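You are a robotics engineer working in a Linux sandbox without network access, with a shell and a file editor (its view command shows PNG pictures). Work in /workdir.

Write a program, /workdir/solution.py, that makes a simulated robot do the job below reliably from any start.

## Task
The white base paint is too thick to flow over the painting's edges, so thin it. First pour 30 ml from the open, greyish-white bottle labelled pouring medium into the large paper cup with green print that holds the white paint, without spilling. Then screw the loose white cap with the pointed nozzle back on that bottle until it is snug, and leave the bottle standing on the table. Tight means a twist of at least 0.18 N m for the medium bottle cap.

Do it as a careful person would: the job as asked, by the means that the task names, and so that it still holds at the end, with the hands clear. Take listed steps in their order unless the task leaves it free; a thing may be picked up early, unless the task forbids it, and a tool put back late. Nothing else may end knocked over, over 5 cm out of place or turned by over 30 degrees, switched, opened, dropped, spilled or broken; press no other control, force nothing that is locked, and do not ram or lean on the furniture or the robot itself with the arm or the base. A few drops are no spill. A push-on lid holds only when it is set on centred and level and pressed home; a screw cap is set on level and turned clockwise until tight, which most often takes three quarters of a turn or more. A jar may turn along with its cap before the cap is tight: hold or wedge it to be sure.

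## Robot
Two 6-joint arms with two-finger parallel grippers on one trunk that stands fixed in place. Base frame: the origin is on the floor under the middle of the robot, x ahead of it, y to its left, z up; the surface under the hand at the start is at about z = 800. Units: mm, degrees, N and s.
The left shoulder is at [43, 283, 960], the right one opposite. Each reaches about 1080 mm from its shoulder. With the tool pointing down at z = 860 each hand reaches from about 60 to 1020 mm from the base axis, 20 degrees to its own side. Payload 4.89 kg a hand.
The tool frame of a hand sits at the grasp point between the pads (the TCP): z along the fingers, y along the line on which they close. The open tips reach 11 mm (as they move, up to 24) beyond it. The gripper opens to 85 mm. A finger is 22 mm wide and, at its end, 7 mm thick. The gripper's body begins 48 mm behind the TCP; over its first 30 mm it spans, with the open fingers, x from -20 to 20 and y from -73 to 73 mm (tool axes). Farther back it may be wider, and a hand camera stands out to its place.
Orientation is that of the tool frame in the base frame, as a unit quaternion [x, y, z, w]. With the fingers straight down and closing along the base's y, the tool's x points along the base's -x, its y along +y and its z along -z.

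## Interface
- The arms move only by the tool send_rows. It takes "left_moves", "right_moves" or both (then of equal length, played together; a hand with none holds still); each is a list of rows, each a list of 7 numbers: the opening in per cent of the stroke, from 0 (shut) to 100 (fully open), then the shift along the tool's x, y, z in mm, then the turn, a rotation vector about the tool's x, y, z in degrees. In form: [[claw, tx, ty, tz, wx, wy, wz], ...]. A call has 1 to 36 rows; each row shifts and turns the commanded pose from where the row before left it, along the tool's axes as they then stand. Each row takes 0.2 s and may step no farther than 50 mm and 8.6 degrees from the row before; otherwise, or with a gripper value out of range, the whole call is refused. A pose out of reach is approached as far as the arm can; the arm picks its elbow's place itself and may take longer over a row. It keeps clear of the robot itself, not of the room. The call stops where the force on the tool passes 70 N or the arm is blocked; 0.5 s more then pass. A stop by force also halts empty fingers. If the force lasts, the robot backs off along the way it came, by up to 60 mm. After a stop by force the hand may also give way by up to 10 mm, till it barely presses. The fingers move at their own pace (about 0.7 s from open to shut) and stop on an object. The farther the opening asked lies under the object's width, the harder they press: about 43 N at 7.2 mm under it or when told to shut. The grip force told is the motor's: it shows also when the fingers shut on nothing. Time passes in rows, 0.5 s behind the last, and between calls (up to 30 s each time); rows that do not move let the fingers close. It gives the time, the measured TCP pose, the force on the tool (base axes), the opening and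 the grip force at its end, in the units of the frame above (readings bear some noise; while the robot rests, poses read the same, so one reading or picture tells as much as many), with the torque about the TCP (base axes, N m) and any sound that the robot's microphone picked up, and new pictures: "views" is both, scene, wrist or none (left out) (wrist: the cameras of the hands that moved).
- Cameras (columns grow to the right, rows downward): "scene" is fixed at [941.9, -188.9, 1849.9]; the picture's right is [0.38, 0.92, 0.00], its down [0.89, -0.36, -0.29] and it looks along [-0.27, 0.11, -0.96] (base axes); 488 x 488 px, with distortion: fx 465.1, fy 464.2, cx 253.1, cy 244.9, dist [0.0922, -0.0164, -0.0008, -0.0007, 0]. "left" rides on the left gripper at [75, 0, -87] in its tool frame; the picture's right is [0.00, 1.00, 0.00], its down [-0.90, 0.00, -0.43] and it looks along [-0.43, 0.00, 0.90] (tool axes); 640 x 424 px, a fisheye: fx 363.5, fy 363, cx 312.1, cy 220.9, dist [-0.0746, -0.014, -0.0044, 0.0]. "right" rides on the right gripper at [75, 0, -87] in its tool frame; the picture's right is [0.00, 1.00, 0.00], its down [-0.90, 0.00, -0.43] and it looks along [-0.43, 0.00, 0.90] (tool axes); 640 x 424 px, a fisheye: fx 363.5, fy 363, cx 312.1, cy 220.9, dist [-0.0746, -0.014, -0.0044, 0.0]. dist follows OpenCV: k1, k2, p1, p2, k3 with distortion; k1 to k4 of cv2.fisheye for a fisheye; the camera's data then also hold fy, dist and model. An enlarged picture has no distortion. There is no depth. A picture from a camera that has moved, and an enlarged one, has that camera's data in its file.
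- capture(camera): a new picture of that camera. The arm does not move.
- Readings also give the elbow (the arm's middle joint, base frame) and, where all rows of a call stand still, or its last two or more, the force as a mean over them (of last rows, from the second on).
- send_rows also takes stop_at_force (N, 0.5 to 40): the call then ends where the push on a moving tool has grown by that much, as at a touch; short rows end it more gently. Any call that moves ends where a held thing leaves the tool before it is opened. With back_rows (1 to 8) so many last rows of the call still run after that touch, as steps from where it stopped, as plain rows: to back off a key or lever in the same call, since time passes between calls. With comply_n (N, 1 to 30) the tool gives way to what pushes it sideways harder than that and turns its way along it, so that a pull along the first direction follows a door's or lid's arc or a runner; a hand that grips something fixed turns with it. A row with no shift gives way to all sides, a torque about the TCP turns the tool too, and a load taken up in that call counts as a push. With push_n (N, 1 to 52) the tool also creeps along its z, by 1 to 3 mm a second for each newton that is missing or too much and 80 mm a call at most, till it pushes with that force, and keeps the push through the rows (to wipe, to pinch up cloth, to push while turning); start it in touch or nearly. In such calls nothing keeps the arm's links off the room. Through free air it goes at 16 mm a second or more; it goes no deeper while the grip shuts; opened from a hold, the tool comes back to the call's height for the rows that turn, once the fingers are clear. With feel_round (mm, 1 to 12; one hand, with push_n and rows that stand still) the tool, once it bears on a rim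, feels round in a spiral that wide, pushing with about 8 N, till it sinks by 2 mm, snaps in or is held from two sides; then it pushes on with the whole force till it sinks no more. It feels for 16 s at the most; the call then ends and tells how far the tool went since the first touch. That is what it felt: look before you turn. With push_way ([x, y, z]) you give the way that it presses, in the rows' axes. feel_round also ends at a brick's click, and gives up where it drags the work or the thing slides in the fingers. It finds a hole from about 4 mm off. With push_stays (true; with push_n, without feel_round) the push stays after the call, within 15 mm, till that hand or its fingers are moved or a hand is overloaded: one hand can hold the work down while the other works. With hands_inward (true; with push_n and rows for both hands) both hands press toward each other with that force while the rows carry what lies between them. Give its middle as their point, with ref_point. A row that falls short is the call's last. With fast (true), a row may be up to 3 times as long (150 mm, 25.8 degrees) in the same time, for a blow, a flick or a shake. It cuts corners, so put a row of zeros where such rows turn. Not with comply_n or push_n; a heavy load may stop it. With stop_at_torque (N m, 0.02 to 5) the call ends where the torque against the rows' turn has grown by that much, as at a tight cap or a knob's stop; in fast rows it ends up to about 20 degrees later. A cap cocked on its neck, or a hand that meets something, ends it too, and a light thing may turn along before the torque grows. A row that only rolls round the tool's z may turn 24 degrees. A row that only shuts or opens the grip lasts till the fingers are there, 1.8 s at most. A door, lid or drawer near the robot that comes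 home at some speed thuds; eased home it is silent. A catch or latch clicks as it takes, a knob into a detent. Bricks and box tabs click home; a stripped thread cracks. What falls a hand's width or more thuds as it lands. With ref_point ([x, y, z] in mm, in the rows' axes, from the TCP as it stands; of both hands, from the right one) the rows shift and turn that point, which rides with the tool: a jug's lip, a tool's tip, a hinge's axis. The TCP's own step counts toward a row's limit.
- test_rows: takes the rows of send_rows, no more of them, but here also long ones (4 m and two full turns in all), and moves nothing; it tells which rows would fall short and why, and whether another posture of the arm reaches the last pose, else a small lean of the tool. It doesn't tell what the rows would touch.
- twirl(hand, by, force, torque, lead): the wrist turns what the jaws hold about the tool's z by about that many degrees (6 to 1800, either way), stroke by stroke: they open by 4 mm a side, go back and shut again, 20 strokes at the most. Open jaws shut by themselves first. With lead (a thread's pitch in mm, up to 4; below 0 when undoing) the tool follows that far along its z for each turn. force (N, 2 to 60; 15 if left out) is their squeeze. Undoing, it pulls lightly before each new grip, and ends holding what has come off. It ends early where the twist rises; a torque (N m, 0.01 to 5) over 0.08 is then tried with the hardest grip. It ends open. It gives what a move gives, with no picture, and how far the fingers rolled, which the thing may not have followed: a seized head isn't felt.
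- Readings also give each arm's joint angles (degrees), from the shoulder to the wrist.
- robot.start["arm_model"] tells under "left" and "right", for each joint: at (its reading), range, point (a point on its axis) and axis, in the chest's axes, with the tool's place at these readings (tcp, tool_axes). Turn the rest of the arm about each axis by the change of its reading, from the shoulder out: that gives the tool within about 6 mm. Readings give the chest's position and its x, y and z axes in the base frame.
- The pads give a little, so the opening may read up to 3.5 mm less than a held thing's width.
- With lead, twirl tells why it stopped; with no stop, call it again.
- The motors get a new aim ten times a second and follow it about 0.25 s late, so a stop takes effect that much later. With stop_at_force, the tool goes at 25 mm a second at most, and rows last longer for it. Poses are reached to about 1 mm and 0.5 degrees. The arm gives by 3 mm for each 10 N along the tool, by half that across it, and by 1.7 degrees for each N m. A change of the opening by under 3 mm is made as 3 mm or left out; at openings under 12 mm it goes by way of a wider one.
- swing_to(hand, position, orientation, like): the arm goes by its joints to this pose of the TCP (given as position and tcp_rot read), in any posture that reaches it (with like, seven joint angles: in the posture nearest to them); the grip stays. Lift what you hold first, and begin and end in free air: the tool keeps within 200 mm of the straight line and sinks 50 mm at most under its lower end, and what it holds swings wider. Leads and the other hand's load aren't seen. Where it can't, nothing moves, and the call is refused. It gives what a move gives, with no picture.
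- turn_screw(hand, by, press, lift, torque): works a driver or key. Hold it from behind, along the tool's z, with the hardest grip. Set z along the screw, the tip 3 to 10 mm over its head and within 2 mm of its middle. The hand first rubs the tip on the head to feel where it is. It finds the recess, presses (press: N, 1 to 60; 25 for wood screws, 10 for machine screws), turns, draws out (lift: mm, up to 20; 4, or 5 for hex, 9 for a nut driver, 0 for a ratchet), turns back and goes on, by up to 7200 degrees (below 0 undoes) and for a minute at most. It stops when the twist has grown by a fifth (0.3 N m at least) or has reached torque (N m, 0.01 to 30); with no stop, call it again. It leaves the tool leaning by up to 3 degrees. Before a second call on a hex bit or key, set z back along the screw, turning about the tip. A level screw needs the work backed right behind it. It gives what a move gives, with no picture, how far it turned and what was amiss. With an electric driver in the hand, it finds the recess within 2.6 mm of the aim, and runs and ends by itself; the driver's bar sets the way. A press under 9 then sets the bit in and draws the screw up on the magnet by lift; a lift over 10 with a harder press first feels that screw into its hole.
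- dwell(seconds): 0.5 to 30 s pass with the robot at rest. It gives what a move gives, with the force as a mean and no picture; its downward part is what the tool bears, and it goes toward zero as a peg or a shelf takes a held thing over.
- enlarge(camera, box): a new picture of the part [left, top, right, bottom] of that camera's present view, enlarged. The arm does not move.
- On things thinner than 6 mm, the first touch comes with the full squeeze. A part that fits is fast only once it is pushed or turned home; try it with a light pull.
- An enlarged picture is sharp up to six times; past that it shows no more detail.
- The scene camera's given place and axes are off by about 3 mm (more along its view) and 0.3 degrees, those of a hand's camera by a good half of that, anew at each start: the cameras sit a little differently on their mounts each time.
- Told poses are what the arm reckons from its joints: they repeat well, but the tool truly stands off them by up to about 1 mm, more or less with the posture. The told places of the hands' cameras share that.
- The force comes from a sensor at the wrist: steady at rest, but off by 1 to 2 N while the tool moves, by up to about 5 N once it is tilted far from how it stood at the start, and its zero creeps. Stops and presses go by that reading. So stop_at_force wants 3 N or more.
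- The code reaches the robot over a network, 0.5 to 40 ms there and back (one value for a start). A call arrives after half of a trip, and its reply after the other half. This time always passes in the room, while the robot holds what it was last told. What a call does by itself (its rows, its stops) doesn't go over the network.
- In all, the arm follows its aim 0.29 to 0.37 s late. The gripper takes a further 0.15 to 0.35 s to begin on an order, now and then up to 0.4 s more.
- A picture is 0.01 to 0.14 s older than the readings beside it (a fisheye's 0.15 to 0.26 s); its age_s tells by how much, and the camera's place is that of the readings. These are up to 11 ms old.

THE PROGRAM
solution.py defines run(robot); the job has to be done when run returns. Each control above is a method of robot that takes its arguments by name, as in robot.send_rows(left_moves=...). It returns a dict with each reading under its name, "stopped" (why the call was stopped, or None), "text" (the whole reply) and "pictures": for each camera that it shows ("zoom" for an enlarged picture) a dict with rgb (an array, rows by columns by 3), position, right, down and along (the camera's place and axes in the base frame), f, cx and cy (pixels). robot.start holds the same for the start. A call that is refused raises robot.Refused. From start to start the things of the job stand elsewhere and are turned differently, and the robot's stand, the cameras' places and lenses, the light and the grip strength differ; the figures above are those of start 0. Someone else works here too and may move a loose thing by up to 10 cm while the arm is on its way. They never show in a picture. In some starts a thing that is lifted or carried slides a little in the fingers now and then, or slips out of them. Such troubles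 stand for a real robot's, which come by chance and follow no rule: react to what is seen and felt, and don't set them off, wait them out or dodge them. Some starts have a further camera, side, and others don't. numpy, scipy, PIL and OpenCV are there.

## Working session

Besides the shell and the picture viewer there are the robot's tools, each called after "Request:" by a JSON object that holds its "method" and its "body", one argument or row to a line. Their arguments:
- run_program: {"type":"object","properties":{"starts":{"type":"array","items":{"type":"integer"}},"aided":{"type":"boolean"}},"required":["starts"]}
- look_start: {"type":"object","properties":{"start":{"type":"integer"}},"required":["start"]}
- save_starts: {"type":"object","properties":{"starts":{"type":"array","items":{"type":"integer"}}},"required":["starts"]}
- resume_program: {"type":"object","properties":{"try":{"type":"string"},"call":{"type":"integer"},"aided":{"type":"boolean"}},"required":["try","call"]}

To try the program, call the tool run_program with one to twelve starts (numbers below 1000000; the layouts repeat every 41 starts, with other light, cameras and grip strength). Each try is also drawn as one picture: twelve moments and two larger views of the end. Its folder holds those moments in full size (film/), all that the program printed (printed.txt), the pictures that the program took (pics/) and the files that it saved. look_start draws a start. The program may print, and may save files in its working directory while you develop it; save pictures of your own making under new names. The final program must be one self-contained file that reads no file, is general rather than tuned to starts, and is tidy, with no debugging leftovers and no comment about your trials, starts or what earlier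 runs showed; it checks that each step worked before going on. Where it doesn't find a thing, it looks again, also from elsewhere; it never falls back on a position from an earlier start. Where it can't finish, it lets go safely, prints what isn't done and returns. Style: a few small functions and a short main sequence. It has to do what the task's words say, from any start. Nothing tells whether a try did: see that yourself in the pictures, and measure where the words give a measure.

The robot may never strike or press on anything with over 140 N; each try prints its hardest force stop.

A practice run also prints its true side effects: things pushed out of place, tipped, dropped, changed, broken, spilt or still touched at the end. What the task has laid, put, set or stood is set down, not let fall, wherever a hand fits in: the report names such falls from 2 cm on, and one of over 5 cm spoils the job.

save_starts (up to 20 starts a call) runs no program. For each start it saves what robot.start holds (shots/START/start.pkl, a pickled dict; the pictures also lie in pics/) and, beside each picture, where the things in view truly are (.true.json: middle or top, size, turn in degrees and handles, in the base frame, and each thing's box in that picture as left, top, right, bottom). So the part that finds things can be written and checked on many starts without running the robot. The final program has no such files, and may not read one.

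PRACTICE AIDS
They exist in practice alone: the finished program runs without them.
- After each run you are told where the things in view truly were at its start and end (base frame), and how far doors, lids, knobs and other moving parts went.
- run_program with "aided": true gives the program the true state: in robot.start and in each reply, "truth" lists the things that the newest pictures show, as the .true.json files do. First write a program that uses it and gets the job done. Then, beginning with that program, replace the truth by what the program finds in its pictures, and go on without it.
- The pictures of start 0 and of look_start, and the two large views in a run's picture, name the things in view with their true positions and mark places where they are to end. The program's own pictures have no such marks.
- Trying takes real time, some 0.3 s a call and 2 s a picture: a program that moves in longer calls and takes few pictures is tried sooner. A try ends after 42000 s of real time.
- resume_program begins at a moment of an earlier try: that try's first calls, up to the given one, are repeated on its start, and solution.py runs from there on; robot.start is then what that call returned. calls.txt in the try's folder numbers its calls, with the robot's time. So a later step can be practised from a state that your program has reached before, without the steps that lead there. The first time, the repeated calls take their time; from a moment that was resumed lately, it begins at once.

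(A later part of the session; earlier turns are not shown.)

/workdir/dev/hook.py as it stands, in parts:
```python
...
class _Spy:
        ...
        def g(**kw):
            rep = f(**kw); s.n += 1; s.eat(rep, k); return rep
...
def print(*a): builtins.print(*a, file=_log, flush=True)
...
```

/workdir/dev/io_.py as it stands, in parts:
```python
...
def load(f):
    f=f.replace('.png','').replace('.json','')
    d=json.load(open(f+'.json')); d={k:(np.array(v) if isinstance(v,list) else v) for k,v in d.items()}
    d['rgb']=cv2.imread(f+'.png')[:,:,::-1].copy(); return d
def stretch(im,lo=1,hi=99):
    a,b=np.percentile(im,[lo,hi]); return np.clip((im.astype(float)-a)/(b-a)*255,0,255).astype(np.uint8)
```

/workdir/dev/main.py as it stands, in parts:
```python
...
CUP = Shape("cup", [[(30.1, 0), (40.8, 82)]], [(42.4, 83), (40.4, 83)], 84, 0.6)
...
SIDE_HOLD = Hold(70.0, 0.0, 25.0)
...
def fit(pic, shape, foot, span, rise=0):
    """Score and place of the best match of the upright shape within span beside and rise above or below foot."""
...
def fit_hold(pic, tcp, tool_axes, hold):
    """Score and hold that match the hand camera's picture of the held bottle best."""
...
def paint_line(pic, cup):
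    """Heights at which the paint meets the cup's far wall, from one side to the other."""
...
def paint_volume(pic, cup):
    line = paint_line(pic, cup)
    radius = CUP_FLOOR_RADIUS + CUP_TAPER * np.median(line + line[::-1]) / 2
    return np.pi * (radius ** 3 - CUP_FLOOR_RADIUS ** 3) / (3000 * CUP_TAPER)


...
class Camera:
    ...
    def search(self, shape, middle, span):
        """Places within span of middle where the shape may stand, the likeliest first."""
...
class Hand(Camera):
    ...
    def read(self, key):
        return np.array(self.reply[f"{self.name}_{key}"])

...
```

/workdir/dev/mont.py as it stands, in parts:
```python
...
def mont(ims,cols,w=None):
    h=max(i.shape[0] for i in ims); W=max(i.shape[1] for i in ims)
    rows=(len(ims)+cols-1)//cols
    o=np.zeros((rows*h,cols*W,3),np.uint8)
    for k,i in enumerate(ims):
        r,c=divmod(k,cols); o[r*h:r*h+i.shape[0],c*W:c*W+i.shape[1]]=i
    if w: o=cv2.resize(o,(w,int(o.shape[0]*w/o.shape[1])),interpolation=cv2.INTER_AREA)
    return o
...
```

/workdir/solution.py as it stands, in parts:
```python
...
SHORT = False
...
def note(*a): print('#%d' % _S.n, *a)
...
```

```bash
cd /workdir; cat > dev/clean.sh <<'E'
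#!/bin/bash
cd /workdir; grep -v '^\s*note(' dev/main.py | sed 's/ and not SHORT//' > solution.py; python3 -m py_compile solution.py && grep -c 'note\|SHORT' solution.py
E
chmod +x dev/clean.sh; dev/clean.sh; python3 dev/sum.py 019 -v; ls runs/019_start10; ls runs/019_start10/pics | wc -l
```

```text
0
== 019_start2 n18 82.5:0.2 85.0:-2.7 86.2:-2.7 87.4:0.9 89.9:9.2 90.1:18.0 89.8:20.9 90.1:23.8 90.2:26.0 90.3:28.2 90.3:30.0 | final 29.5 touch 159.3 carry 26.1 seat 150.5 [rolled: 246.0, strokes: 4, ] 149.2
   hold min s 0.70 max err [ 5.1  1.2 10.4]
   #24 t19 INHAND bottle [ 2.8 -0.4 13.5] tilt 0 open 57.2
   #58 t57 INHAND bottle [-8.7  0.2 -2.1] tilt 0 open 56.8
   #172 t236 INHAND cap [-1.2  0.9  1.3] tilt 0 open 36.8
   #180 t249 INHAND bottle [-9.1  0.4 -1.9] tilt 0 open 56.8
== 019_start10 n22 85.0:-0.6 84.5:-3.3 85.7:1.1 88.2:11.6 85.1:11.9 86.3:11.9 87.5:11.6 88.7:11.6 89.9:11.7 88.1:11.7 89.3:13.0 90.5:17.8 90.8:22.3 90.8:38.3 | final 38.4 touch 155.2 carry 20.0 seat 155.2 [rolled: 250.0, strokes: 4, ] 146.0
   hold min s 0.71 max err [4.7 0.7 2.8]
   #24 t19 INHAND bottle [ 6.8  0.1 10.4] tilt 0 open 58.0
   #29 t31 INHAND bottle [ 8.3 -0.7 11.6] tilt 1 open 56.8
   #88 send_rows right hand out of reach, approached as far as the arm can: row 5 (row 5: the arm would meet the other arm; short by 27.0 mm and 0.0 degrees)
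   Trying again: the right hand was stopped: out of reach
   #115 t92 INHAND bottle [-7.9 -0.6 -6.7] tilt 0 open 56.8
   #120 t103 INHAND bottle [-3.  -0.1 -6.3] tilt 3 open 56.4
   #179 t206 INHAND bottle [-3.5 -0.  -0.9] tilt 76 open 56.8
   #207 t254 INHAND bottle [-4.  -0.2  1.2] tilt 84 open 56.8
   #214 t270 INHAND bottle [-0.7  0.1  1.3] tilt 2 open 56.8
   #216 t272 INHAND bottle [ 3.7 -0.4  2. ] tilt 2 open 56.4
   #245 t304 INHAND cap [0.8 0.2 0.6] tilt 0 open 36.9
   #253 t317 INHAND bottle [-7.9 -0.4 -5.9] tilt 0 open 56.4
   #262 t375 MOVED K [439. 199. 975.] -> [438. 197. 972.] tilt 0 L [438.3, 197.9, 973.3] [438.2, 197.5, 971.0] R [440.1, 198.9, 870.2] [440.2, 198.9, 870.0]
== 019_start12 n17 89.5:0.1 92.0:6.2 92.6:13.2 92.9:23.3 89.0:27.6 88.7:29.5 | final 29.5 touch 157.9 carry 27.1 seat 149.1 [rolled: 251.0, strokes: 4, ] 149.2
   hold min s 0.68 max err [4.1 1.  3.3]
   #24 t19 INHAND bottle [ 5.   0.5 10.9] tilt 0 open 57.2
   #58 t58 INHAND bottle [-9.3 -0.5 -2.3] tilt 0 open 57.2
   #134 t192 INHAND bottle [-5.4  0.8 -1.3] tilt 1 open 55.9
   #168 t234 INHAND cap [0.9 0.2 0.8] tilt 0 open 36.9
   #176 t246 INHAND bottle [-8.  -0.2 -5.6] tilt 0 open 55.6
   #185 t293 MOVED K [435. 197. 975.] -> [435. 196. 972.] tilt 0 L [435.7, 196.2, 976.2] [434.9, 196.5, 974.3] R [436.1, 197.3, 870.2] [436.2, 197.3, 870.2]
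calls.txt
film
film.png
log.txt
pics
printed.txt
solution.py
310
```

Request:
{"method": "run_program", "body": {
  "starts": [16]
}}

```text
start 16: the program ran to its end; ended at 624 s after 382 calls; force stops 0; side effects: none; picture: runs/020_start16/film.png
truly, at the start (base frame, mm): pouring medium bottle middle [1008.0, -132.0, 880.0], turned 54.0 degrees; large white paint cup middle [843.0, -93.0, 842.0], turned 72.0 degrees; pressure knob middle [769.0, -402.0, 968.0], turned to 120.0 degrees (shut 0.0, open 240.0); airbrush middle [560.0, 159.0, 806.0], turned 82.0 degrees; air hose middle [541.0, -316.0, 804.0]; crumpled paper towel middle [643.0, -171.0, 808.0]
truly, at the end (base frame, mm): pouring medium bottle middle [424.0, 173.0, 880.0], turned 114.0 degrees; large white paint cup middle [843.0, -93.0, 842.0], turned 72.0 degrees; medium bottle cap middle [424.0, 173.0, 972.0], turned -22.0 degrees; turquoise paint bottle cap middle [400.0, -630.0, 944.0], turned -68.0 degrees; air hose middle [541.0, -316.0, 804.0]; small empty cup middle [250.0, -360.0, 827.0], turned -90.0 degrees; pressure knob middle [769.0, -402.0, 968.0], turned to 120.0 degrees (shut 0.0, open 240.0); salmon paint cup middle [597.0, 600.0, 827.0], turned -90.0 degrees; navy paint cup middle [632.0, 513.0, 827.0], turned -90.0 degrees; yellow paint bottle cap middle [290.0, -630.0, 944.0], turned -89.0 degrees; kitchen scale middle [325.0, -490.0, 809.0], turned -90.0 degrees; turquoise paint bottle middle [400.0, -630.0, 874.0], turned -68.0 degrees
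truly, parts that move: pressure knob turns from 0 (shut) to 240 (open) degrees: 120 at the start, 120 to 120 on the way, 120 at the end; first leg lock turns from 0 (shut) to 70 (open) degrees: -0 at the start, -0 to -0 on the way, -0 at the end; first tripod leg slides from 0 (shut) to 180 (open) mm: -0 at the start, -0 to -0 on the way, -0 at the end; airbrush trigger slides from 0 (shut) to 4 (open) mm: -0 at the start, -0 to -0 on the way, -0 at the end; bleed valve slides from 0 (shut) to 4 (open) mm: -0 at the start, -0 to -0 on the way, -0 at the end; compressor switch turns from 14 (shut) to -14 (open) degrees: 14 at the start, 14 to 14 on the way, 14 at the end
Poured 30 ml; the cap is tight.
```

View /workdir/runs/020_start16/film.png

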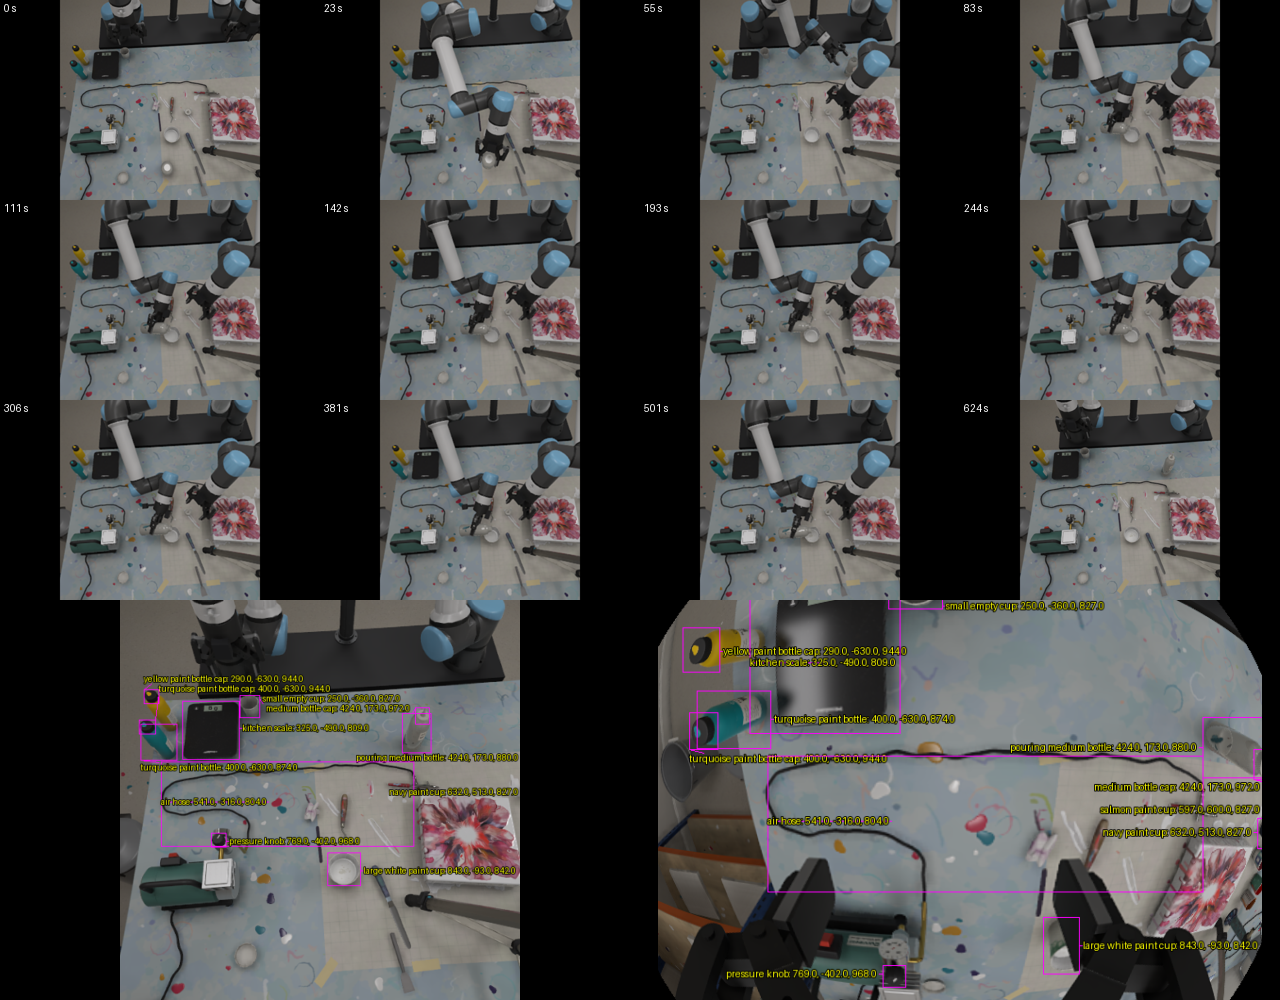

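```bash
cd /workdir; cat runs/020_start16/printed.txt; cut -c1-110 runs/020_start16/calls.txt | awk 'NR<70 || NR%6==0' | head -130
```

```text
Poured 30 ml; the cap is tight.
1 3.1 s send_rows
2 5.0 s send_rows
3 5.0 s enlarge
4 5.3 s enlarge
5 5.5 s enlarge
6 5.8 s enlarge
7 6.0 s enlarge
8 6.3 s enlarge
9 6.5 s enlarge
10 6.8 s enlarge
11 7.1 s enlarge
12 7.4 s enlarge
13 7.5 s enlarge
14 7.5 s enlarge
15 7.6 s enlarge
16 7.7 s enlarge
17 7.8 s test_rows
18 12.5 s send_rows
19 12.5 s enlarge
20 12.7 s test_rows
21 15.2 s send_rows
22 15.2 s enlarge
23 17.8 s send_rows
24 19.5 s send_rows
25 23.2 s send_rows
26 23.2 s capture
27 30.4 s send_rows
28 30.4 s capture
29 32.5 s send_rows
30 35.9 s send_rows
31 37.4 s send_rows
32 39.2 s send_rows
33 40.5 s send_rows
34 40.5 s enlarge
35 40.9 s enlarge
36 41.2 s enlarge
37 41.5 s enlarge
38 41.8 s enlarge
39 42.1 s enlarge
40 42.5 s enlarge
41 42.8 s enlarge
42 43.2 s enlarge
43 43.5 s enlarge
44 43.6 s enlarge
45 43.7 s enlarge
46 43.8 s enlarge
47 43.9 s enlarge
48 44.0 s test_rows
49 49.3 s send_rows
50 49.3 s enlarge
51 49.4 s enlarge
52 49.6 s test_rows
53 51.5 s send_rows
54 51.5 s enlarge
55 54.7 s send_rows
56 54.7 s enlarge
57 57.4 s send_rows
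58 59.0 s send_rows
59 62.5 s send_rows
60 67.0 s send_rows
61 67.0 s capture
62 67.3 s enlarge
63 69.9 s send_rows
64 73.0 s send_rows
65 73.0 s capture
66 76.1 s send_rows
67 79.6 s dwell
68 79.6 s enlarge
69 79.8 s capture
72 86.6 s enlarge
78 96.9 s send_rows
84 107.1 s enlarge
90 117.4 s send_rows
96 128.0 s enlarge
102 138.4 s send_rows
108 148.8 s enlarge
114 158.9 s send_rows
120 169.2 s enlarge
126 179.4 s send_rows
132 189.7 s enlarge
138 200.0 s send_rows
144 210.4 s enlarge
150 220.7 s send_rows
156 231.0 s enlarge
162 241.0 s send_rows
168 251.2 s enlarge
174 261.2 s send_rows
180 271.5 s enlarge
186 281.5 s send_rows
192 292.1 s enlarge
198 302.1 s send_rows
204 312.3 s enlarge
210 322.5 s send_rows
216 332.8 s enlarge
222 343.0 s send_rows
228 353.4 s enlarge
234 363.7 s send_rows
240 374.1 s enlarge
246 384.4 s send_rows
252 394.9 s enlarge
258 405.2 s send_rows
264 415.7 s enlarge
270 425.8 s send_rows
276 436.0 s enlarge
282 446.1 s send_rows
288 456.5 s enlarge
294 466.8 s send_rows
300 477.1 s enlarge
306 487.2 s send_rows
312 497.6 s enlarge
318 508.8 s send_rows
324 521.5 s send_rows
330 533.3 s enlarge
336 534.1 s enlarge
342 534.7 s enlarge
348 544.2 s enlarge
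354 556.9 s send_rows
360 557.6 s enlarge
366 562.4 s enlarge
372 572.6 s send_rows
378 611.3 s send_rows
```

```bash
cd /workdir; ls runs/020_start16/pics | grep -v json | sed -n '28,70p' | tr '\n' ' '; cat runs/020_start16/pics/$(ls runs/020_start16/pics | grep json | sed -n 50p); echo; cat dev/t13.py; cat dev/t14.py; cat dev/t11.py
```

```text
047_zoom.png 048_zoom.png 049_zoom.png 050_zoom.png 051_zoom.png 052_zoom.png 053_zoom.png 054_zoom.png 058_zoom.png 059_zoom.png 062_zoom.png 065_zoom.png 071_right.png 072_zoom.png 076_right.png 080_zoom.png 081_right.png 085_zoom.png 086_right.png 090_zoom.png 091_right.png 095_zoom.png 096_right.png 100_zoom.png 101_right.png 105_zoom.png 106_right.png 110_zoom.png 111_right.png 115_zoom.png 116_right.png 120_zoom.png 121_right.png 125_zoom.png 126_right.png 129_zoom.png 130_right.png 134_zoom.png 135_right.png 139_zoom.png 140_right.png 143_zoom.png 144_right.png {"position": [693.0, -208.5, 947.8], "right": [-0.2959, 0.5997, -0.7435], "down": [0.2241, 0.8002, 0.5563], "along": [0.9285, -0.002, -0.3712], "f": 363.5, "cx": 312.1, "cy": 220.9, "fy": 363.0, "dist": [-0.0746, -0.014, -0.0044, 0.0], "model": "fisheye", "age_s": 0.248}
import sys,glob,time; sys.path.insert(0,'/workdir/dev')
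from main import *; from io_ import *
def level2(pic, cup, w=55):
    away = cup - pic["position"]
    heights = np.arange(30, 76, 0.05)
    angle, height = np.meshgrid(np.arctan2(away[1], away[0]) + np.radians(np.arange(-w, w+1)), heights)
    radius = CUP_FLOOR_RADIUS + CUP_TAPER * height
    uv = project(pic, cup + np.dstack([radius * np.cos(angle), radius * np.sin(angle), height]))
    wall = cv2.remap(pic["rgb"].astype(np.float32).mean(2), uv.astype(np.float32), None, cv2.INTER_LINEAR)
    darkening = -np.gradient(cv2.GaussianBlur(np.log(wall + 5), (0, 0), 1.5, sigmaY=5), axis=0)
    line=heights[darkening.argmax(0)]
    m=(line+line[::-1])/2
    return np.median(m), np.median(abs(np.diff(line,2))), np.median(abs(m-np.median(m)))
d=sys.argv[1]; C=np.array([float(sys.argv[2]),float(sys.argv[3]),800])
fs=[f for f in sorted(glob.glob(d+'/pics/*zoom.png')) if abs(load(f)['position'][2]-1136)<3 and load(f)['position'][0]>600]
v0=None
for f in fs:
    p=load(f); t=time.process_time(); l=level2(p,C); t=time.process_time()-t; t1=time.process_time(); s,c=fit(p,CUP,C,3); t1=time.process_time()-t1
    if v0 is None: v0=cup_volume(l[0])
    print(f[-12:-9],'%.2f rough %.3f dev %.2f'%l,'v %.1f'%(cup_volume(l[0])-v0),'old %.1f'%(cup_volume(paint_level(p,C))-v0),'fit %.2f'%s,c[:2].round(1),'%.2f %.2f'%(t,t1))
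import sys,glob; sys.path.insert(0,'/workdir/dev')
from main import *; from io_ import *; from mont import mont
d=sys.argv[1]; C=np.array([float(sys.argv[2]),float(sys.argv[3]),800]); n=int(sys.argv[4])
fs=[f for f in sorted(glob.glob(d+'/pics/*zoom.png')) if abs(load(f)['position'][2]-1137)<4 and load(f)['position'][0]>600]
ims=[]; v0=cup_volume(paint_level(load(fs[3]),C))
for f in fs[-n:]:
    pic=load(f); im=stretch(pic['rgb'],1,99.7)[:,:,::-1]; im=cv2.resize(im[40:560,60:580],(300,300),interpolation=cv2.INTER_AREA)
    cv2.putText(im,'%s %.1f'%(f[-12:-9],cup_volume(paint_level(pic,C))-v0),(4,14),0,.5,(0,255,255)); ims.append(im)
cv2.imwrite('v/b.png',mont(ims,5))
import sys,glob; sys.path.insert(0,'/workdir/dev')
from main import *; from io_ import *; from mont import mont
d=sys.argv[1]; C=np.array([float(sys.argv[2]),float(sys.argv[3]),800])
fs=[f for f in sorted(glob.glob(d+'/pics/*zoom.png')) if abs(load(f)['position'][2]-1136)<3 and load(f)['position'][0]>600]
ims=[]
for k in map(int,sys.argv[4:]):
    pic=load(fs[k]); v=C-pic['position']; a0=np.arctan2(v[1],v[0])
    PH,Z=np.meshgrid(a0+np.radians(np.arange(-90,90,.5)),np.arange(64,38,-.14)); r=29.5+.13*Z
    uv=project(pic,C+np.stack([r*np.cos(PH),r*np.sin(PH),Z],-1)).astype(np.float32)
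    im=stretch(cv2.remap(pic['rgb'],uv[...,0],uv[...,1],cv2.INTER_CUBIC),3,99.5)[:,:,::-1].copy()
    z=paint_level(pic,C); y=int((64-z)/.14); cv2.line(im,(0,y),(25,y),(0,0,255)); cv2.putText(im,'%d %s %.2f'%(k,fs[k][-12:-9],z),(4,14),0,.45,(0,255,255)); ims.append(im)
cv2.imwrite('v/b.png',mont(ims,4)); print(len(fs))
```

```bash
cd /workdir; cat > dev/ser.py <<'E'
import sys,glob,time; sys.path.insert(0,'/workdir/dev')
from main import *; from io_ import *
def cup_pics(d):
    out=[]
    for f in sorted(glob.glob(d+'/pics/*.json')):
        j=json.load(open(f))
        if 'zoom' in f and abs(j['position'][2]-1138)<5 and j['position'][0]>550 and j['position'][1]>-80 and j['f']>1500: out.append(f)
    return out
def series(d,C):
    fs=cup_pics(d); p=load(fs[0]); s,C=fit(p,CUP,C,14)
    R=sorted(glob.glob(d+'/pics/*right.json'))
    v0=None
    for f in fs:
        p=load(f); line=paint_line(p,C); m=(line+line[::-1])/2; v=paint_volume(p,C)
        if v0 is None: v0=v
        n=int(f.split('/')[-1][:3]); r=[x for x in R if 0<int(x.split('/')[-1][:3])-n<3]
        ang=''
        if r:
            j=json.load(open(r[0])); ang='%.1f'%np.degrees(np.arcsin(-j['right'][2]))
        yield n,v-v0,np.median(m),np.median(abs(m-np.median(m))),np.std(np.clip(line-np.median(m),-2,2)),ang
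if __name__=='__main__':
    for x in series(sys.argv[1],np.array([float(sys.argv[2]),float(sys.argv[3]),800])): print('%d v %.1f z %.2f mad %.3f sd %.2f %s'%x)
E
python3 dev/ser.py runs/020_start16 843 -93
```

```text
59 v 0.0 z 42.80 mad 0.075 sd 0.15 
72 v -0.4 z 42.70 mad 0.100 sd 0.18 
80 v -0.8 z 42.60 mad 0.075 sd 0.18 46.4
85 v -0.4 z 42.70 mad 0.100 sd 0.19 49.2
90 v -0.7 z 42.63 mad 0.075 sd 0.19 46.7
95 v -0.5 z 42.68 mad 0.075 sd 0.18 48.0
100 v -0.7 z 42.63 mad 0.075 sd 0.18 46.3
105 v -0.6 z 42.65 mad 0.075 sd 0.18 49.9
110 v -0.5 z 42.68 mad 0.100 sd 0.17 51.5
115 v -0.4 z 42.70 mad 0.075 sd 0.19 48.5
120 v -0.7 z 42.63 mad 0.100 sd 0.18 51.1
125 v -0.5 z 42.68 mad 0.100 sd 0.18 51.9
129 v -0.6 z 42.65 mad 0.100 sd 0.18 53.2
134 v -0.5 z 42.68 mad 0.100 sd 0.18 53.9
139 v -0.6 z 42.65 mad 0.075 sd 0.18 54.7
143 v -0.4 z 42.70 mad 0.100 sd 0.19 54.9
148 v -0.6 z 42.65 mad 0.075 sd 0.18 53.9
153 v -0.6 z 42.65 mad 0.075 sd 0.18 54.6
157 v -4.1 z 41.73 mad 0.125 sd 0.20 55.3
162 v -4.2 z 41.70 mad 0.100 sd 0.20 53.7
167 v -4.0 z 41.75 mad 0.100 sd 0.19 55.0
171 v -3.9 z 41.78 mad 0.075 sd 0.17 54.7
176 v -3.8 z 41.80 mad 0.100 sd 0.18 54.9
180 v -3.8 z 41.83 mad 0.100 sd 0.17 54.1
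185 v -3.8 z 41.80 mad 0.100 sd 0.18 54.7
189 v -3.8 z 41.80 mad 0.100 sd 0.17 54.5
194 v -3.8 z 41.80 mad 0.100 sd 0.18 55.2
198 v -3.9 z 41.78 mad 0.100 sd 0.18 54.1
203 v -3.8 z 41.80 mad 0.100 sd 0.18 54.9
207 v -3.9 z 41.78 mad 0.100 sd 0.18 54.2
211 v -3.8 z 41.80 mad 0.100 sd 0.17 54.7
216 v -3.8 z 41.83 mad 0.100 sd 0.17 54.7
220 v -3.8 z 41.80 mad 0.100 sd 0.18 54.7
225 v -3.9 z 41.78 mad 0.100 sd 0.18 55.0
229 v -3.8 z 41.83 mad 0.100 sd 0.18 54.9
234 v -3.9 z 41.78 mad 0.100 sd 0.17 54.5
238 v -3.8 z 41.83 mad 0.100 sd 0.18 54.7
242 v -3.8 z 41.80 mad 0.100 sd 0.17 54.8
247 v -3.8 z 41.80 mad 0.075 sd 0.17 55.1
251 v -3.9 z 41.78 mad 0.075 sd 0.17 54.8
256 v -4.0 z 41.75 mad 0.100 sd 0.18 53.2
260 v -3.8 z 41.80 mad 0.100 sd 0.18 54.4
264 v -3.8 z 41.80 mad 0.100 sd 0.18 54.5
269 v -4.0 z 41.75 mad 0.075 sd 0.17 54.8
273 v -3.8 z 41.80 mad 0.100 sd 0.18 54.9
277 v -3.8 z 41.80 mad 0.100 sd 0.18 55.0
282 v -4.0 z 41.75 mad 0.100 sd 0.18 54.8
286 v -3.9 z 41.78 mad 0.100 sd 0.17 54.8
290 v -3.8 z 41.80 mad 0.100 sd 0.17 54.7
295 v 9.1 z 45.13 mad 0.075 sd 0.17 54.3
299 v 9.1 z 45.13 mad 0.100 sd 0.17 54.7
303 v 9.1 z 45.13 mad 0.075 sd 0.16 54.8
307 v 9.3 z 45.18 mad 0.100 sd 0.16 54.8
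312 v 9.1 z 45.13 mad 0.100 sd 0.17 54.8
316 v 9.3 z 45.18 mad 0.100 sd 0.17 55.0
320 v 9.2 z 45.15 mad 0.075 sd 0.18 54.7
325 v 9.3 z 45.18 mad 0.100 sd 0.16 55.1
329 v 9.5 z 45.23 mad 0.100 sd 0.16 54.7
333 v 12.4 z 45.98 mad 0.100 sd 0.17 54.5
337 v 18.6 z 47.53 mad 0.100 sd 0.17 54.4
342 v 23.3 z 48.70 mad 0.075 sd 0.16 54.0
346 v 25.7 z 49.30 mad 0.075 sd 0.16 54.4
350 v 27.0 z 49.63 mad 0.100 sd 0.16 54.4
354 v 27.8 z 49.83 mad 0.075 sd 0.16 54.1
359 v 29.8 z 50.30 mad 0.075 sd 0.16 54.3
```

```bash
cd /workdir; cat dev/dr.py dev/mont.py dev/kin.py; cat dev/t16.py; python3 - <<'E'
import sys,glob; sys.path.insert(0,'dev')
from main import *; from io_ import *; from mont import mont
fs=sorted(glob.glob('runs/020_start16/pics/*right.png'))
print([f[-13:-10] for f in fs])
ims=[cv2.resize(load(fs[k])['rgb'][:,:,::-1],(480,318)) for k in (3,4,5,15,22,30,40,52,60)]
cv2.imwrite('v/b.png',mont(ims,3))
E
```

```text
import cv2,numpy as np
from main import *
def draw(pic, shape, foot, axes=np.eye(3), im=None, col=(0,0,255)):
    if im is None: im = np.clip(pic['rgb'][:, :, ::-1] * (240 / np.percentile(pic['rgb'], 99)), 0, 255).astype(np.uint8).copy()
    for u in project(pic, outline(pic, shape, np.array(foot,float), axes)[0]):
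        cv2.circle(im, (int(u[0] * 16), int(u[1] * 16)), 18, col, -1, cv2.LINE_AA, 4)
    return im
import cv2,numpy as np,sys,os
def mont(ims,cols,w=None):
    h=max(i.shape[0] for i in ims); W=max(i.shape[1] for i in ims)
    rows=(len(ims)+cols-1)//cols
    o=np.zeros((rows*h,cols*W,3),np.uint8)
    for k,i in enumerate(ims):
        r,c=divmod(k,cols); o[r*h:r*h+i.shape[0],c*W:c*W+i.shape[1]]=i
    if w: o=cv2.resize(o,(w,int(o.shape[0]*w/o.shape[1])),interpolation=cv2.INTER_AREA)
    return o
if __name__=='__main__':
    out=sys.argv[1]; cols=int(sys.argv[2])
    ims=[]
    for f in sys.argv[3:]:
        i=cv2.imread(f); cv2.putText(i,f[-32:],(3,12),0,0.4,(0,255,255),1); ims.append(i)
    cv2.imwrite(out,mont(ims,cols))
import numpy as np,pickle,json,glob
from scipy.spatial.transform import Rotation as Rot
from scipy.optimize import least_squares
M=pickle.load(open('/workdir/shots/0/start.pkl','rb'))['arm_model']
def fk(hand,q,pts=False):
    m=M[hand]; R=np.eye(3); t=np.zeros(3); P=[]
    for i in range(7):
        p=np.array(m['point'][i]); P.append(R@p+t+[0,0,960])
        if i==2: continue
        r=Rot.from_rotvec(np.array(m['axis'][i])*np.radians(q[i]-m['at'][i])).as_matrix()
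        t=R@(p-r@p)+t; R=R@r
    out=R@np.array(m['tcp'])+t+[0,0,960], R@np.array(m['tool_axes']).T
    return (*out,P) if pts else out
def ik(hand,p,R,q0=None):
    m=M[hand]; q0=np.array(m['at'] if q0 is None else q0,float); idx=[0,1,3,4,5,6]
    lo=np.array([m['range'][i][0] for i in idx]); hi=np.array([m['range'][i][1] for i in idx])
    def f(x):
        q=np.zeros(7); q[idx]=x; pp,RR=fk(hand,q)
        return np.r_[pp-p, 300*Rot.from_matrix(RR@R.T).as_rotvec()]
    s=least_squares(f,np.clip(q0[idx],lo+1e-3,hi-1e-3),bounds=(lo,hi))
    q=np.zeros(7); q[idx]=s.x
    return q,np.linalg.norm(s.fun)
def follow(hand,poses,q0=None,n=8):
    q=np.array(M[hand]['at'] if q0 is None else q0,float); p0,R0=fk(hand,q); out=[]
    for p,R in poses:
        rv=Rot.from_matrix(R0.T@R).as_rotvec(); worst=0
        for k in range(1,n+1):
            q,e=ik(hand,p0+(p-p0)*k/n,R0@Rot.from_rotvec(rv*k/n).as_matrix(),q); worst=max(worst,e)
        p0,R0=p,R; out.append((q,worst))
    return out
def tool(az,pitch,roll=0):
    """z points along azimuth az, pitch degrees below level; roll 0: camera on top/far side, 180: under/near side"""
    a,b=np.radians([az,pitch])
    z=np.array([np.cos(a)*np.cos(b),np.sin(a)*np.cos(b),-np.sin(b)])
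    x=np.array([np.cos(a)*np.sin(b),np.sin(a)*np.sin(b),np.cos(b)])
    return np.c_[x,np.cross(z,x),z]@Rot.from_euler('z',roll,degrees=True).as_matrix()
def truth(s):
    th={}
    for f in glob.glob(f'/workdir/shots/{s}/pics/*.true.json'):
        for t in json.load(open(f))['things']: th[t['name']]=t
    return th
import sys; sys.path.insert(0,'/workdir/dev')
from t4 import *
for s in range(41):
    t,o=layout(s); B=np.array(t['pouring medium bottle']['centre']); C=np.array(t['large white paint cup']['centre'])
    if o is None: o=np.array([0,0,0])
    out=[]
    for sw,a in ((-18,48),(-10,47),(-5,45),(0,42),(0,39),(0,36)):
        h=93-85*np.sin(np.radians(a))+86*np.cos(np.radians(a)); R=tool(armaz(B)+sw,a,180); ah=R[:,2]*[1,1,0]/np.cos(np.radians(a))
        q,e=ik('right',np.r_[B[:2],800+h]+4*ah,R,[10,50,0,50,150,90,0])
        if e<1:
            q,e=ik('right',np.r_[B[:2],800+h]-3*ah,R,q); q2,e=ik('right',np.r_[B[:2],800+h]-75*R[:,2],R,q)
            out.append('sw%d p%d h%.0f el%3.0f cl%3.0f/%3.0f'%(sw,a,h,q[3],clear('right',q,o),clear('right',q2,o)))
    print(s,B[:2],' | '.join(out[:2]))
['000', '030', '033', '071', '076', '081', '086', '091', '096', '101', '106', '111', '116', '121', '126', '130', '135', '140', '144', '149', '154', '158', '163', '168', '172', '177', '181', '186', '190', '195', '199', '204', '208', '212', '217', '221', '226', '230', '235', '239', '243', '248', '252', '257', '261', '265', '270', '274', '278', '283', '287', '291', '296', '300', '304', '308', '313', '317', '321', '326', '330', '334', '338', '343', '347', '351', '355', '360', '363', '365']
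```

View /workdir/v/b.png

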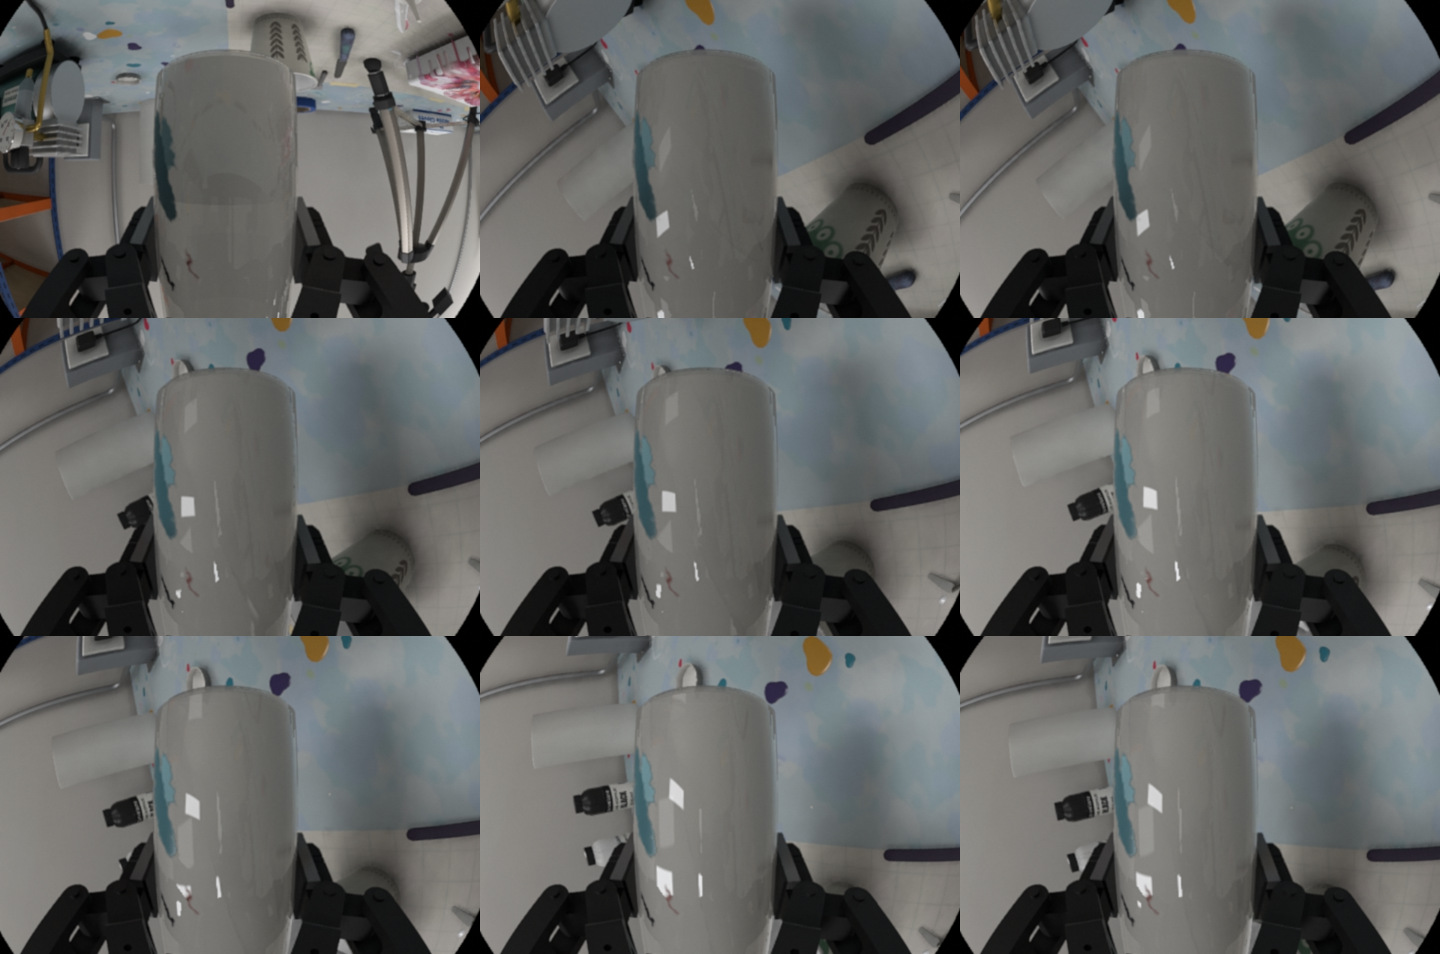

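```bash
cd /workdir; python3 - <<'E'
import sys,glob; sys.path.insert(0,'dev')
from main import *; from io_ import *; from mont import mont
from ser import cup_pics
import pickle
d='runs/020_start16'
st=load(d+'/pics/000_right'); R0=Rotation.from_quat([0,1,0,0]).as_matrix()
print(st['position'])
mount=R0.T@np.c_[st['right'],st['down'],st['along']]
hold=SIDE_HOLD
for f in sorted(glob.glob(d+'/pics/*right.png'))[3:40]:
    p=load(f); R=np.c_[p['right'],p['down'],p['along']]@np.linalg.inv(mount); R=Rotation.from_matrix(R).as_matrix(); tcp=p['position']-R@[75,0,-87]
    s,h=fit_hold(p,tcp,R,hold); ch=np.any(np.abs(np.subtract(h, hold)) > [5, 7, 4])
    print(f[-13:-10],'%.2f'%s,np.round(h,1),'*' if ch else '',end=' | ')
    if ch: hold=h
ims=[]
for n in (153,157,200+3,290,295,329,333,342):
    pic=load(d+'/pics/%03d_zoom'%n); im=stretch(pic['rgb'],1,99.7)[:,:,::-1]; im=cv2.resize(im,(400,400),interpolation=cv2.INTER_AREA); cv2.putText(im,str(n),(4,14),0,.5,(0,255,255)); ims.append(im)
cv2.imwrite('v/b.png',mont(ims,4))
E
```

```text
[ 424.  -255.6 1300.7]
071 0.70 [73.5 10.  22.5] * | 076 0.60 [84.5 19.  35.5] * | 081 0.62 [84.5 19.  35.5]  | 086 0.58 [77.5 21.  21. ] * | 091 0.61 [84. 19. 35.] * | 096 0.63 [85.5 21.  35. ]  | 101 0.61 [87.5 20.5 37.5]  | 106 0.61 [81.5 17.5 33. ]  | 111 0.60 [83.5 18.5 34.5]  | 116 0.62 [85.5 20.5 35.5]  | 121 0.61 [83.5 18.5 34.5]  | 126 0.63 [82.5 18.5 34. ]  | 130 0.62 [83.5 18.  35. ]  | 135 0.66 [83.5 19.  34.5]  | 140 0.72 [74.  16.  24.5] * | 144 0.73 [74. 16. 24.]  | 149 0.66 [83.5 19.  34.5] * | 154 0.75 [73.5 16.  24.5] * | 158 0.72 [73.5 16.  24.5]  | 163 0.64 [87. 27. 33.] * | 168 0.60 [87.5 25.  35. ]  | 172 0.61 [82.5 18.5 34. ] * | 177 0.72 [76.  16.  24.5] * | 181 0.62 [87.5 24.5 35. ] * | 186 0.61 [86.5 25.  34. ]  | 190 0.61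 [86.  24.5 33.5]  | 195 0.62 [83.  18.5 34.5]  | 199 0.62 [88.  29.  32.5]  | 204 0.62 [87.5 24.  35.5]  | 208 0.60 [88.  26.5 34. ]  | 212 0.62 [86.  24.5 33.5]  | 217 0.60 [85.5 22.5 34.5]  | 221 0.61 [82.5 20.5 32. ] * | 226 0.71 [74. 16. 24.] * | 230 0.63 [82.5 18.5 34. ] * | 235 0.61 [88.5 24.5 36. ] * | 239 0.62 [83.5 18.5 35. ]  | 
```

View /workdir/v/b.png

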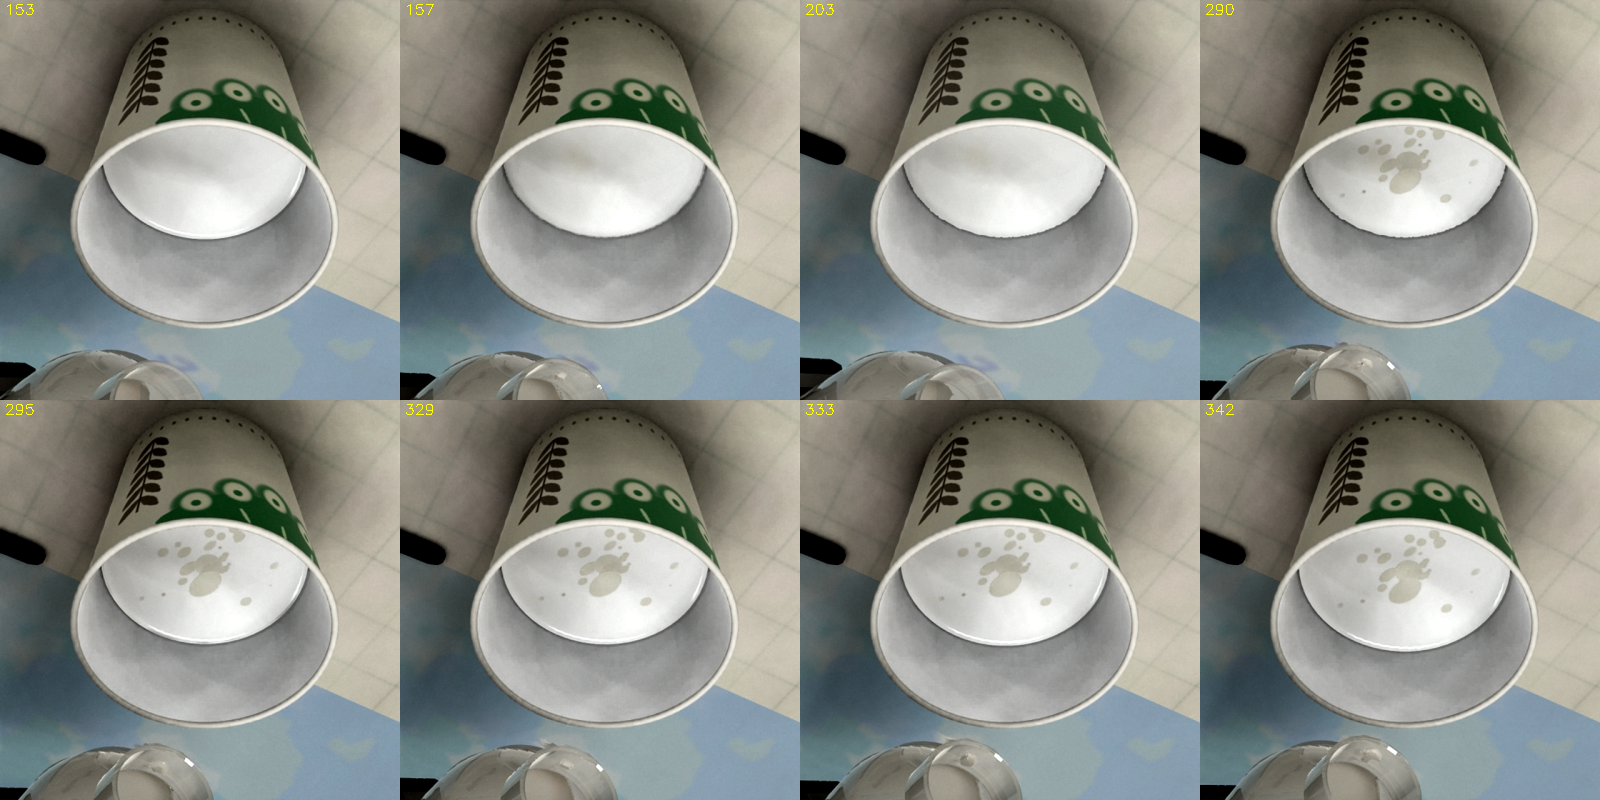

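```bash
cd /workdir; cat > dev/t19.py <<'E'
import sys,glob,re; sys.path.insert(0,'/workdir/dev')
from main import *; from io_ import *; from ser import cup_pics
from scipy.ndimage import gaussian_filter1d as g, median_filter as mf
for d in sorted(glob.glob('runs/01[5679]*')+glob.glob('runs/020*')):
    try:
        L=open(d+'/log.txt').read(); m=re.search(r"'large white paint cup': \(\[([-\d.]+), ([-\d.]+)",L); C=np.array([float(m[1]),float(m[2]),800])
    except Exception: C=np.array([843,-93,800.])
    fs=cup_pics(d)
    if len(fs)<4: print(d,'none'); continue
    s,C=fit(load(fs[0]),CUP,C,8); out=[]; v0=None
    for f in fs:
        p=load(f); line=paint_line(p,C); v=paint_volume(p,C); v0=v if v0 is None else v0
        r=np.median(abs(line-g(mf(line,9),3))); 
        out.append((v-v0,r*100))
    k=next((i for i,o in enumerate(out) if abs(o[0])>1.2),0)
    print(d[5:],'base %.0f r%.1f'%(v0,np.median([o[1] for o in out[:k+1]])),' '.join('%.1f(%.0f)'%o for o in out[max(k-1,0):][-26:]))
E
python3 dev/t19.py
```

```text
runs/015_start10 none
runs/015_start11 none
runs/015_start12 none
runs/015_start13 none
runs/015_start14 none
runs/015_start15 none
runs/015_start6 none
runs/015_start7 none
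runs/015_start8 none
runs/015_start9 none
runs/016_start10 none
runs/017_start10 none
019_start10 base 140 r1.0 -0.8(1) -3.6(3) 0.8(3) 11.4(1) 11.6(1) 11.6(1) 11.4(1) 11.4(1) 11.5(1) 11.4(1) 12.7(1) 17.5(1) 22.0(1) 38.1(1) 38.1(1)
019_start12 base 149 r0.3 0.0(3) 6.3(0) 13.2(0) 23.4(1) 27.7(0) 29.6(1) 29.5(0)
019_start2 base 144 r0.9 0.2(1) -2.7(2) -2.6(2) 0.9(2) 9.2(1) 18.1(1) 21.0(1) 23.9(1) 26.0(1) 28.3(1) 30.1(1) 29.6(1)
020_start16 base 140 r1.0 -3.9(3) -4.0(4) -3.8(3) -3.8(3) -4.0(4) -3.8(4) -3.8(4) -4.0(4) -3.9(3) -3.8(4) 9.1(1) 9.1(1) 9.1(1) 9.3(1) 9.1(1) 9.3(1) 9.2(1) 9.3(1) 9.5(1) 12.4(1) 18.6(1) 23.3(1) 25.7(1) 27.0(1) 27.8(1) 29.8(1)
```

```bash
cd /workdir; for d in runs/00[6-9]* runs/01[0-48]*; do echo "== $d $(ls $d | tr '\n' ' ')"; cat $d/log.txt $d/printed.txt 2>/dev/null | grep -i -E 'peak|pulse|poured|^#?[0-9]+ [0-9.]+:' | tail -14 | cut -c1-110 | sed 's/^#[0-9]* //' | tr '\n' ';' | cut -c1-700; echo; done; cat dev/t4.py | head -60
```

```text
== runs/006_start0 calls.txt film.png printed.txt solution.py 

== runs/007_start0 calls.txt film.png printed.txt solution.py 

== runs/008_start0 calls.txt film.png printed.txt solution.py 

== runs/009_start1 calls.txt film.png printed.txt solution.py 
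poured 29.333845408238687;

== runs/010_start1 calls.txt film.png printed.txt solution.py 

== runs/011_start2 calls.txt film.png log.txt printed.txt solution.py 
poured 35.91936311361573;

== runs/011_start3 calls.txt film.png log.txt printed.txt solution.py 
poured 37.49109193735035;

== runs/011_start4 calls.txt film.png log.txt printed.txt solution.py 
poured 30.55864589799495;

== runs/011_start5 calls.txt film.png log.txt printed.txt solution.py 
poured 30.630983062920848;

== runs/011_start6 calls.txt film.png log.txt printed.txt solution.py 

== runs/011_start7 calls.txt film.png log.txt printed.txt solution.py 

== runs/012_start2 calls.txt film.png printed.txt solution.py 

== runs/013_start3 calls.txt film.png printed.txt solution.py 

== runs/014_start2 calls.txt film.png printed.txt solution.py 

== runs/018_start0 calls.txt film film.png pics printed.txt side.png solution.py 

import sys; sys.path.insert(0,'/workdir/dev')
from kin import *
np.set_printoptions(precision=0,suppress=True,linewidth=160)
UP=np.array([0,0,1.])
def layout(s):
    t=truth(s)
    for k in (s,s+41,s-41):
        u=truth(k)
        if 'medium bottle cap' in u: return t,np.array(u['medium bottle cap']['centre'])-[700,70,823]
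        if 'kitchen scale' in u: return t,np.array(u['kitchen scale']['centre'])-[325,-440,809]
        if 'painting spatula' in u: return t,np.array(u['painting spatula']['centre'])-[674,-25,807]
    return t,None
def links(hand,q):
    p,R,P=fk(hand,q,True)
    ax=(P[5]-P[4])/np.linalg.norm(P[5]-P[4])
    return [(P[3],P[4],42),(P[4]-ax*10,P[5]+ax*0,45),(P[5]-(P[6]-P[5])*.1,P[6],45),(P[6],p-R[:,2]*90,42)]
def clear(hand,q,o):
    lo=np.array([736,-550,800])+o; hi=np.array([906,-309,994])+o; best=1e9
    for a,b,r in links(hand,q):
        X=a+(b-a)*np.linspace(0,1,15)[:,None]
        best=min(best,(np.linalg.norm(np.maximum(0,np.maximum(lo-X,X-hi)),axis=1)-r).min())
    return best
def lowest(hand,q): return min(min(a[2],b[2])-r for a,b,r in links(hand,q))
def armaz(P):
    d=P[:2]-[60,-420]; return np.degrees(np.arctan2(d[1],d[0])-np.arcsin(138/np.linalg.norm(d)))
if __name__=='__main__':
  for s in range(41):
    t,o=layout(s); B=np.array(t['pouring medium bottle']['centre']); C=np.array(t['large white paint cup']['centre'])
    if o is None: print(s,'no offset'); continue
    out=[]
    for a in (40,45,50,55):
        q,e=ik('right',np.r_[B[:2],912],tool(armaz(B),a,180),[10,50,0,50,150,90,0])
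        out.append('a%d: el%3.0f e%2.0f cl%4.0f'%(a,q[3],e,clear('right',q,o)))
    print(s,o[:2],B[:2],' | '.join(out))
```

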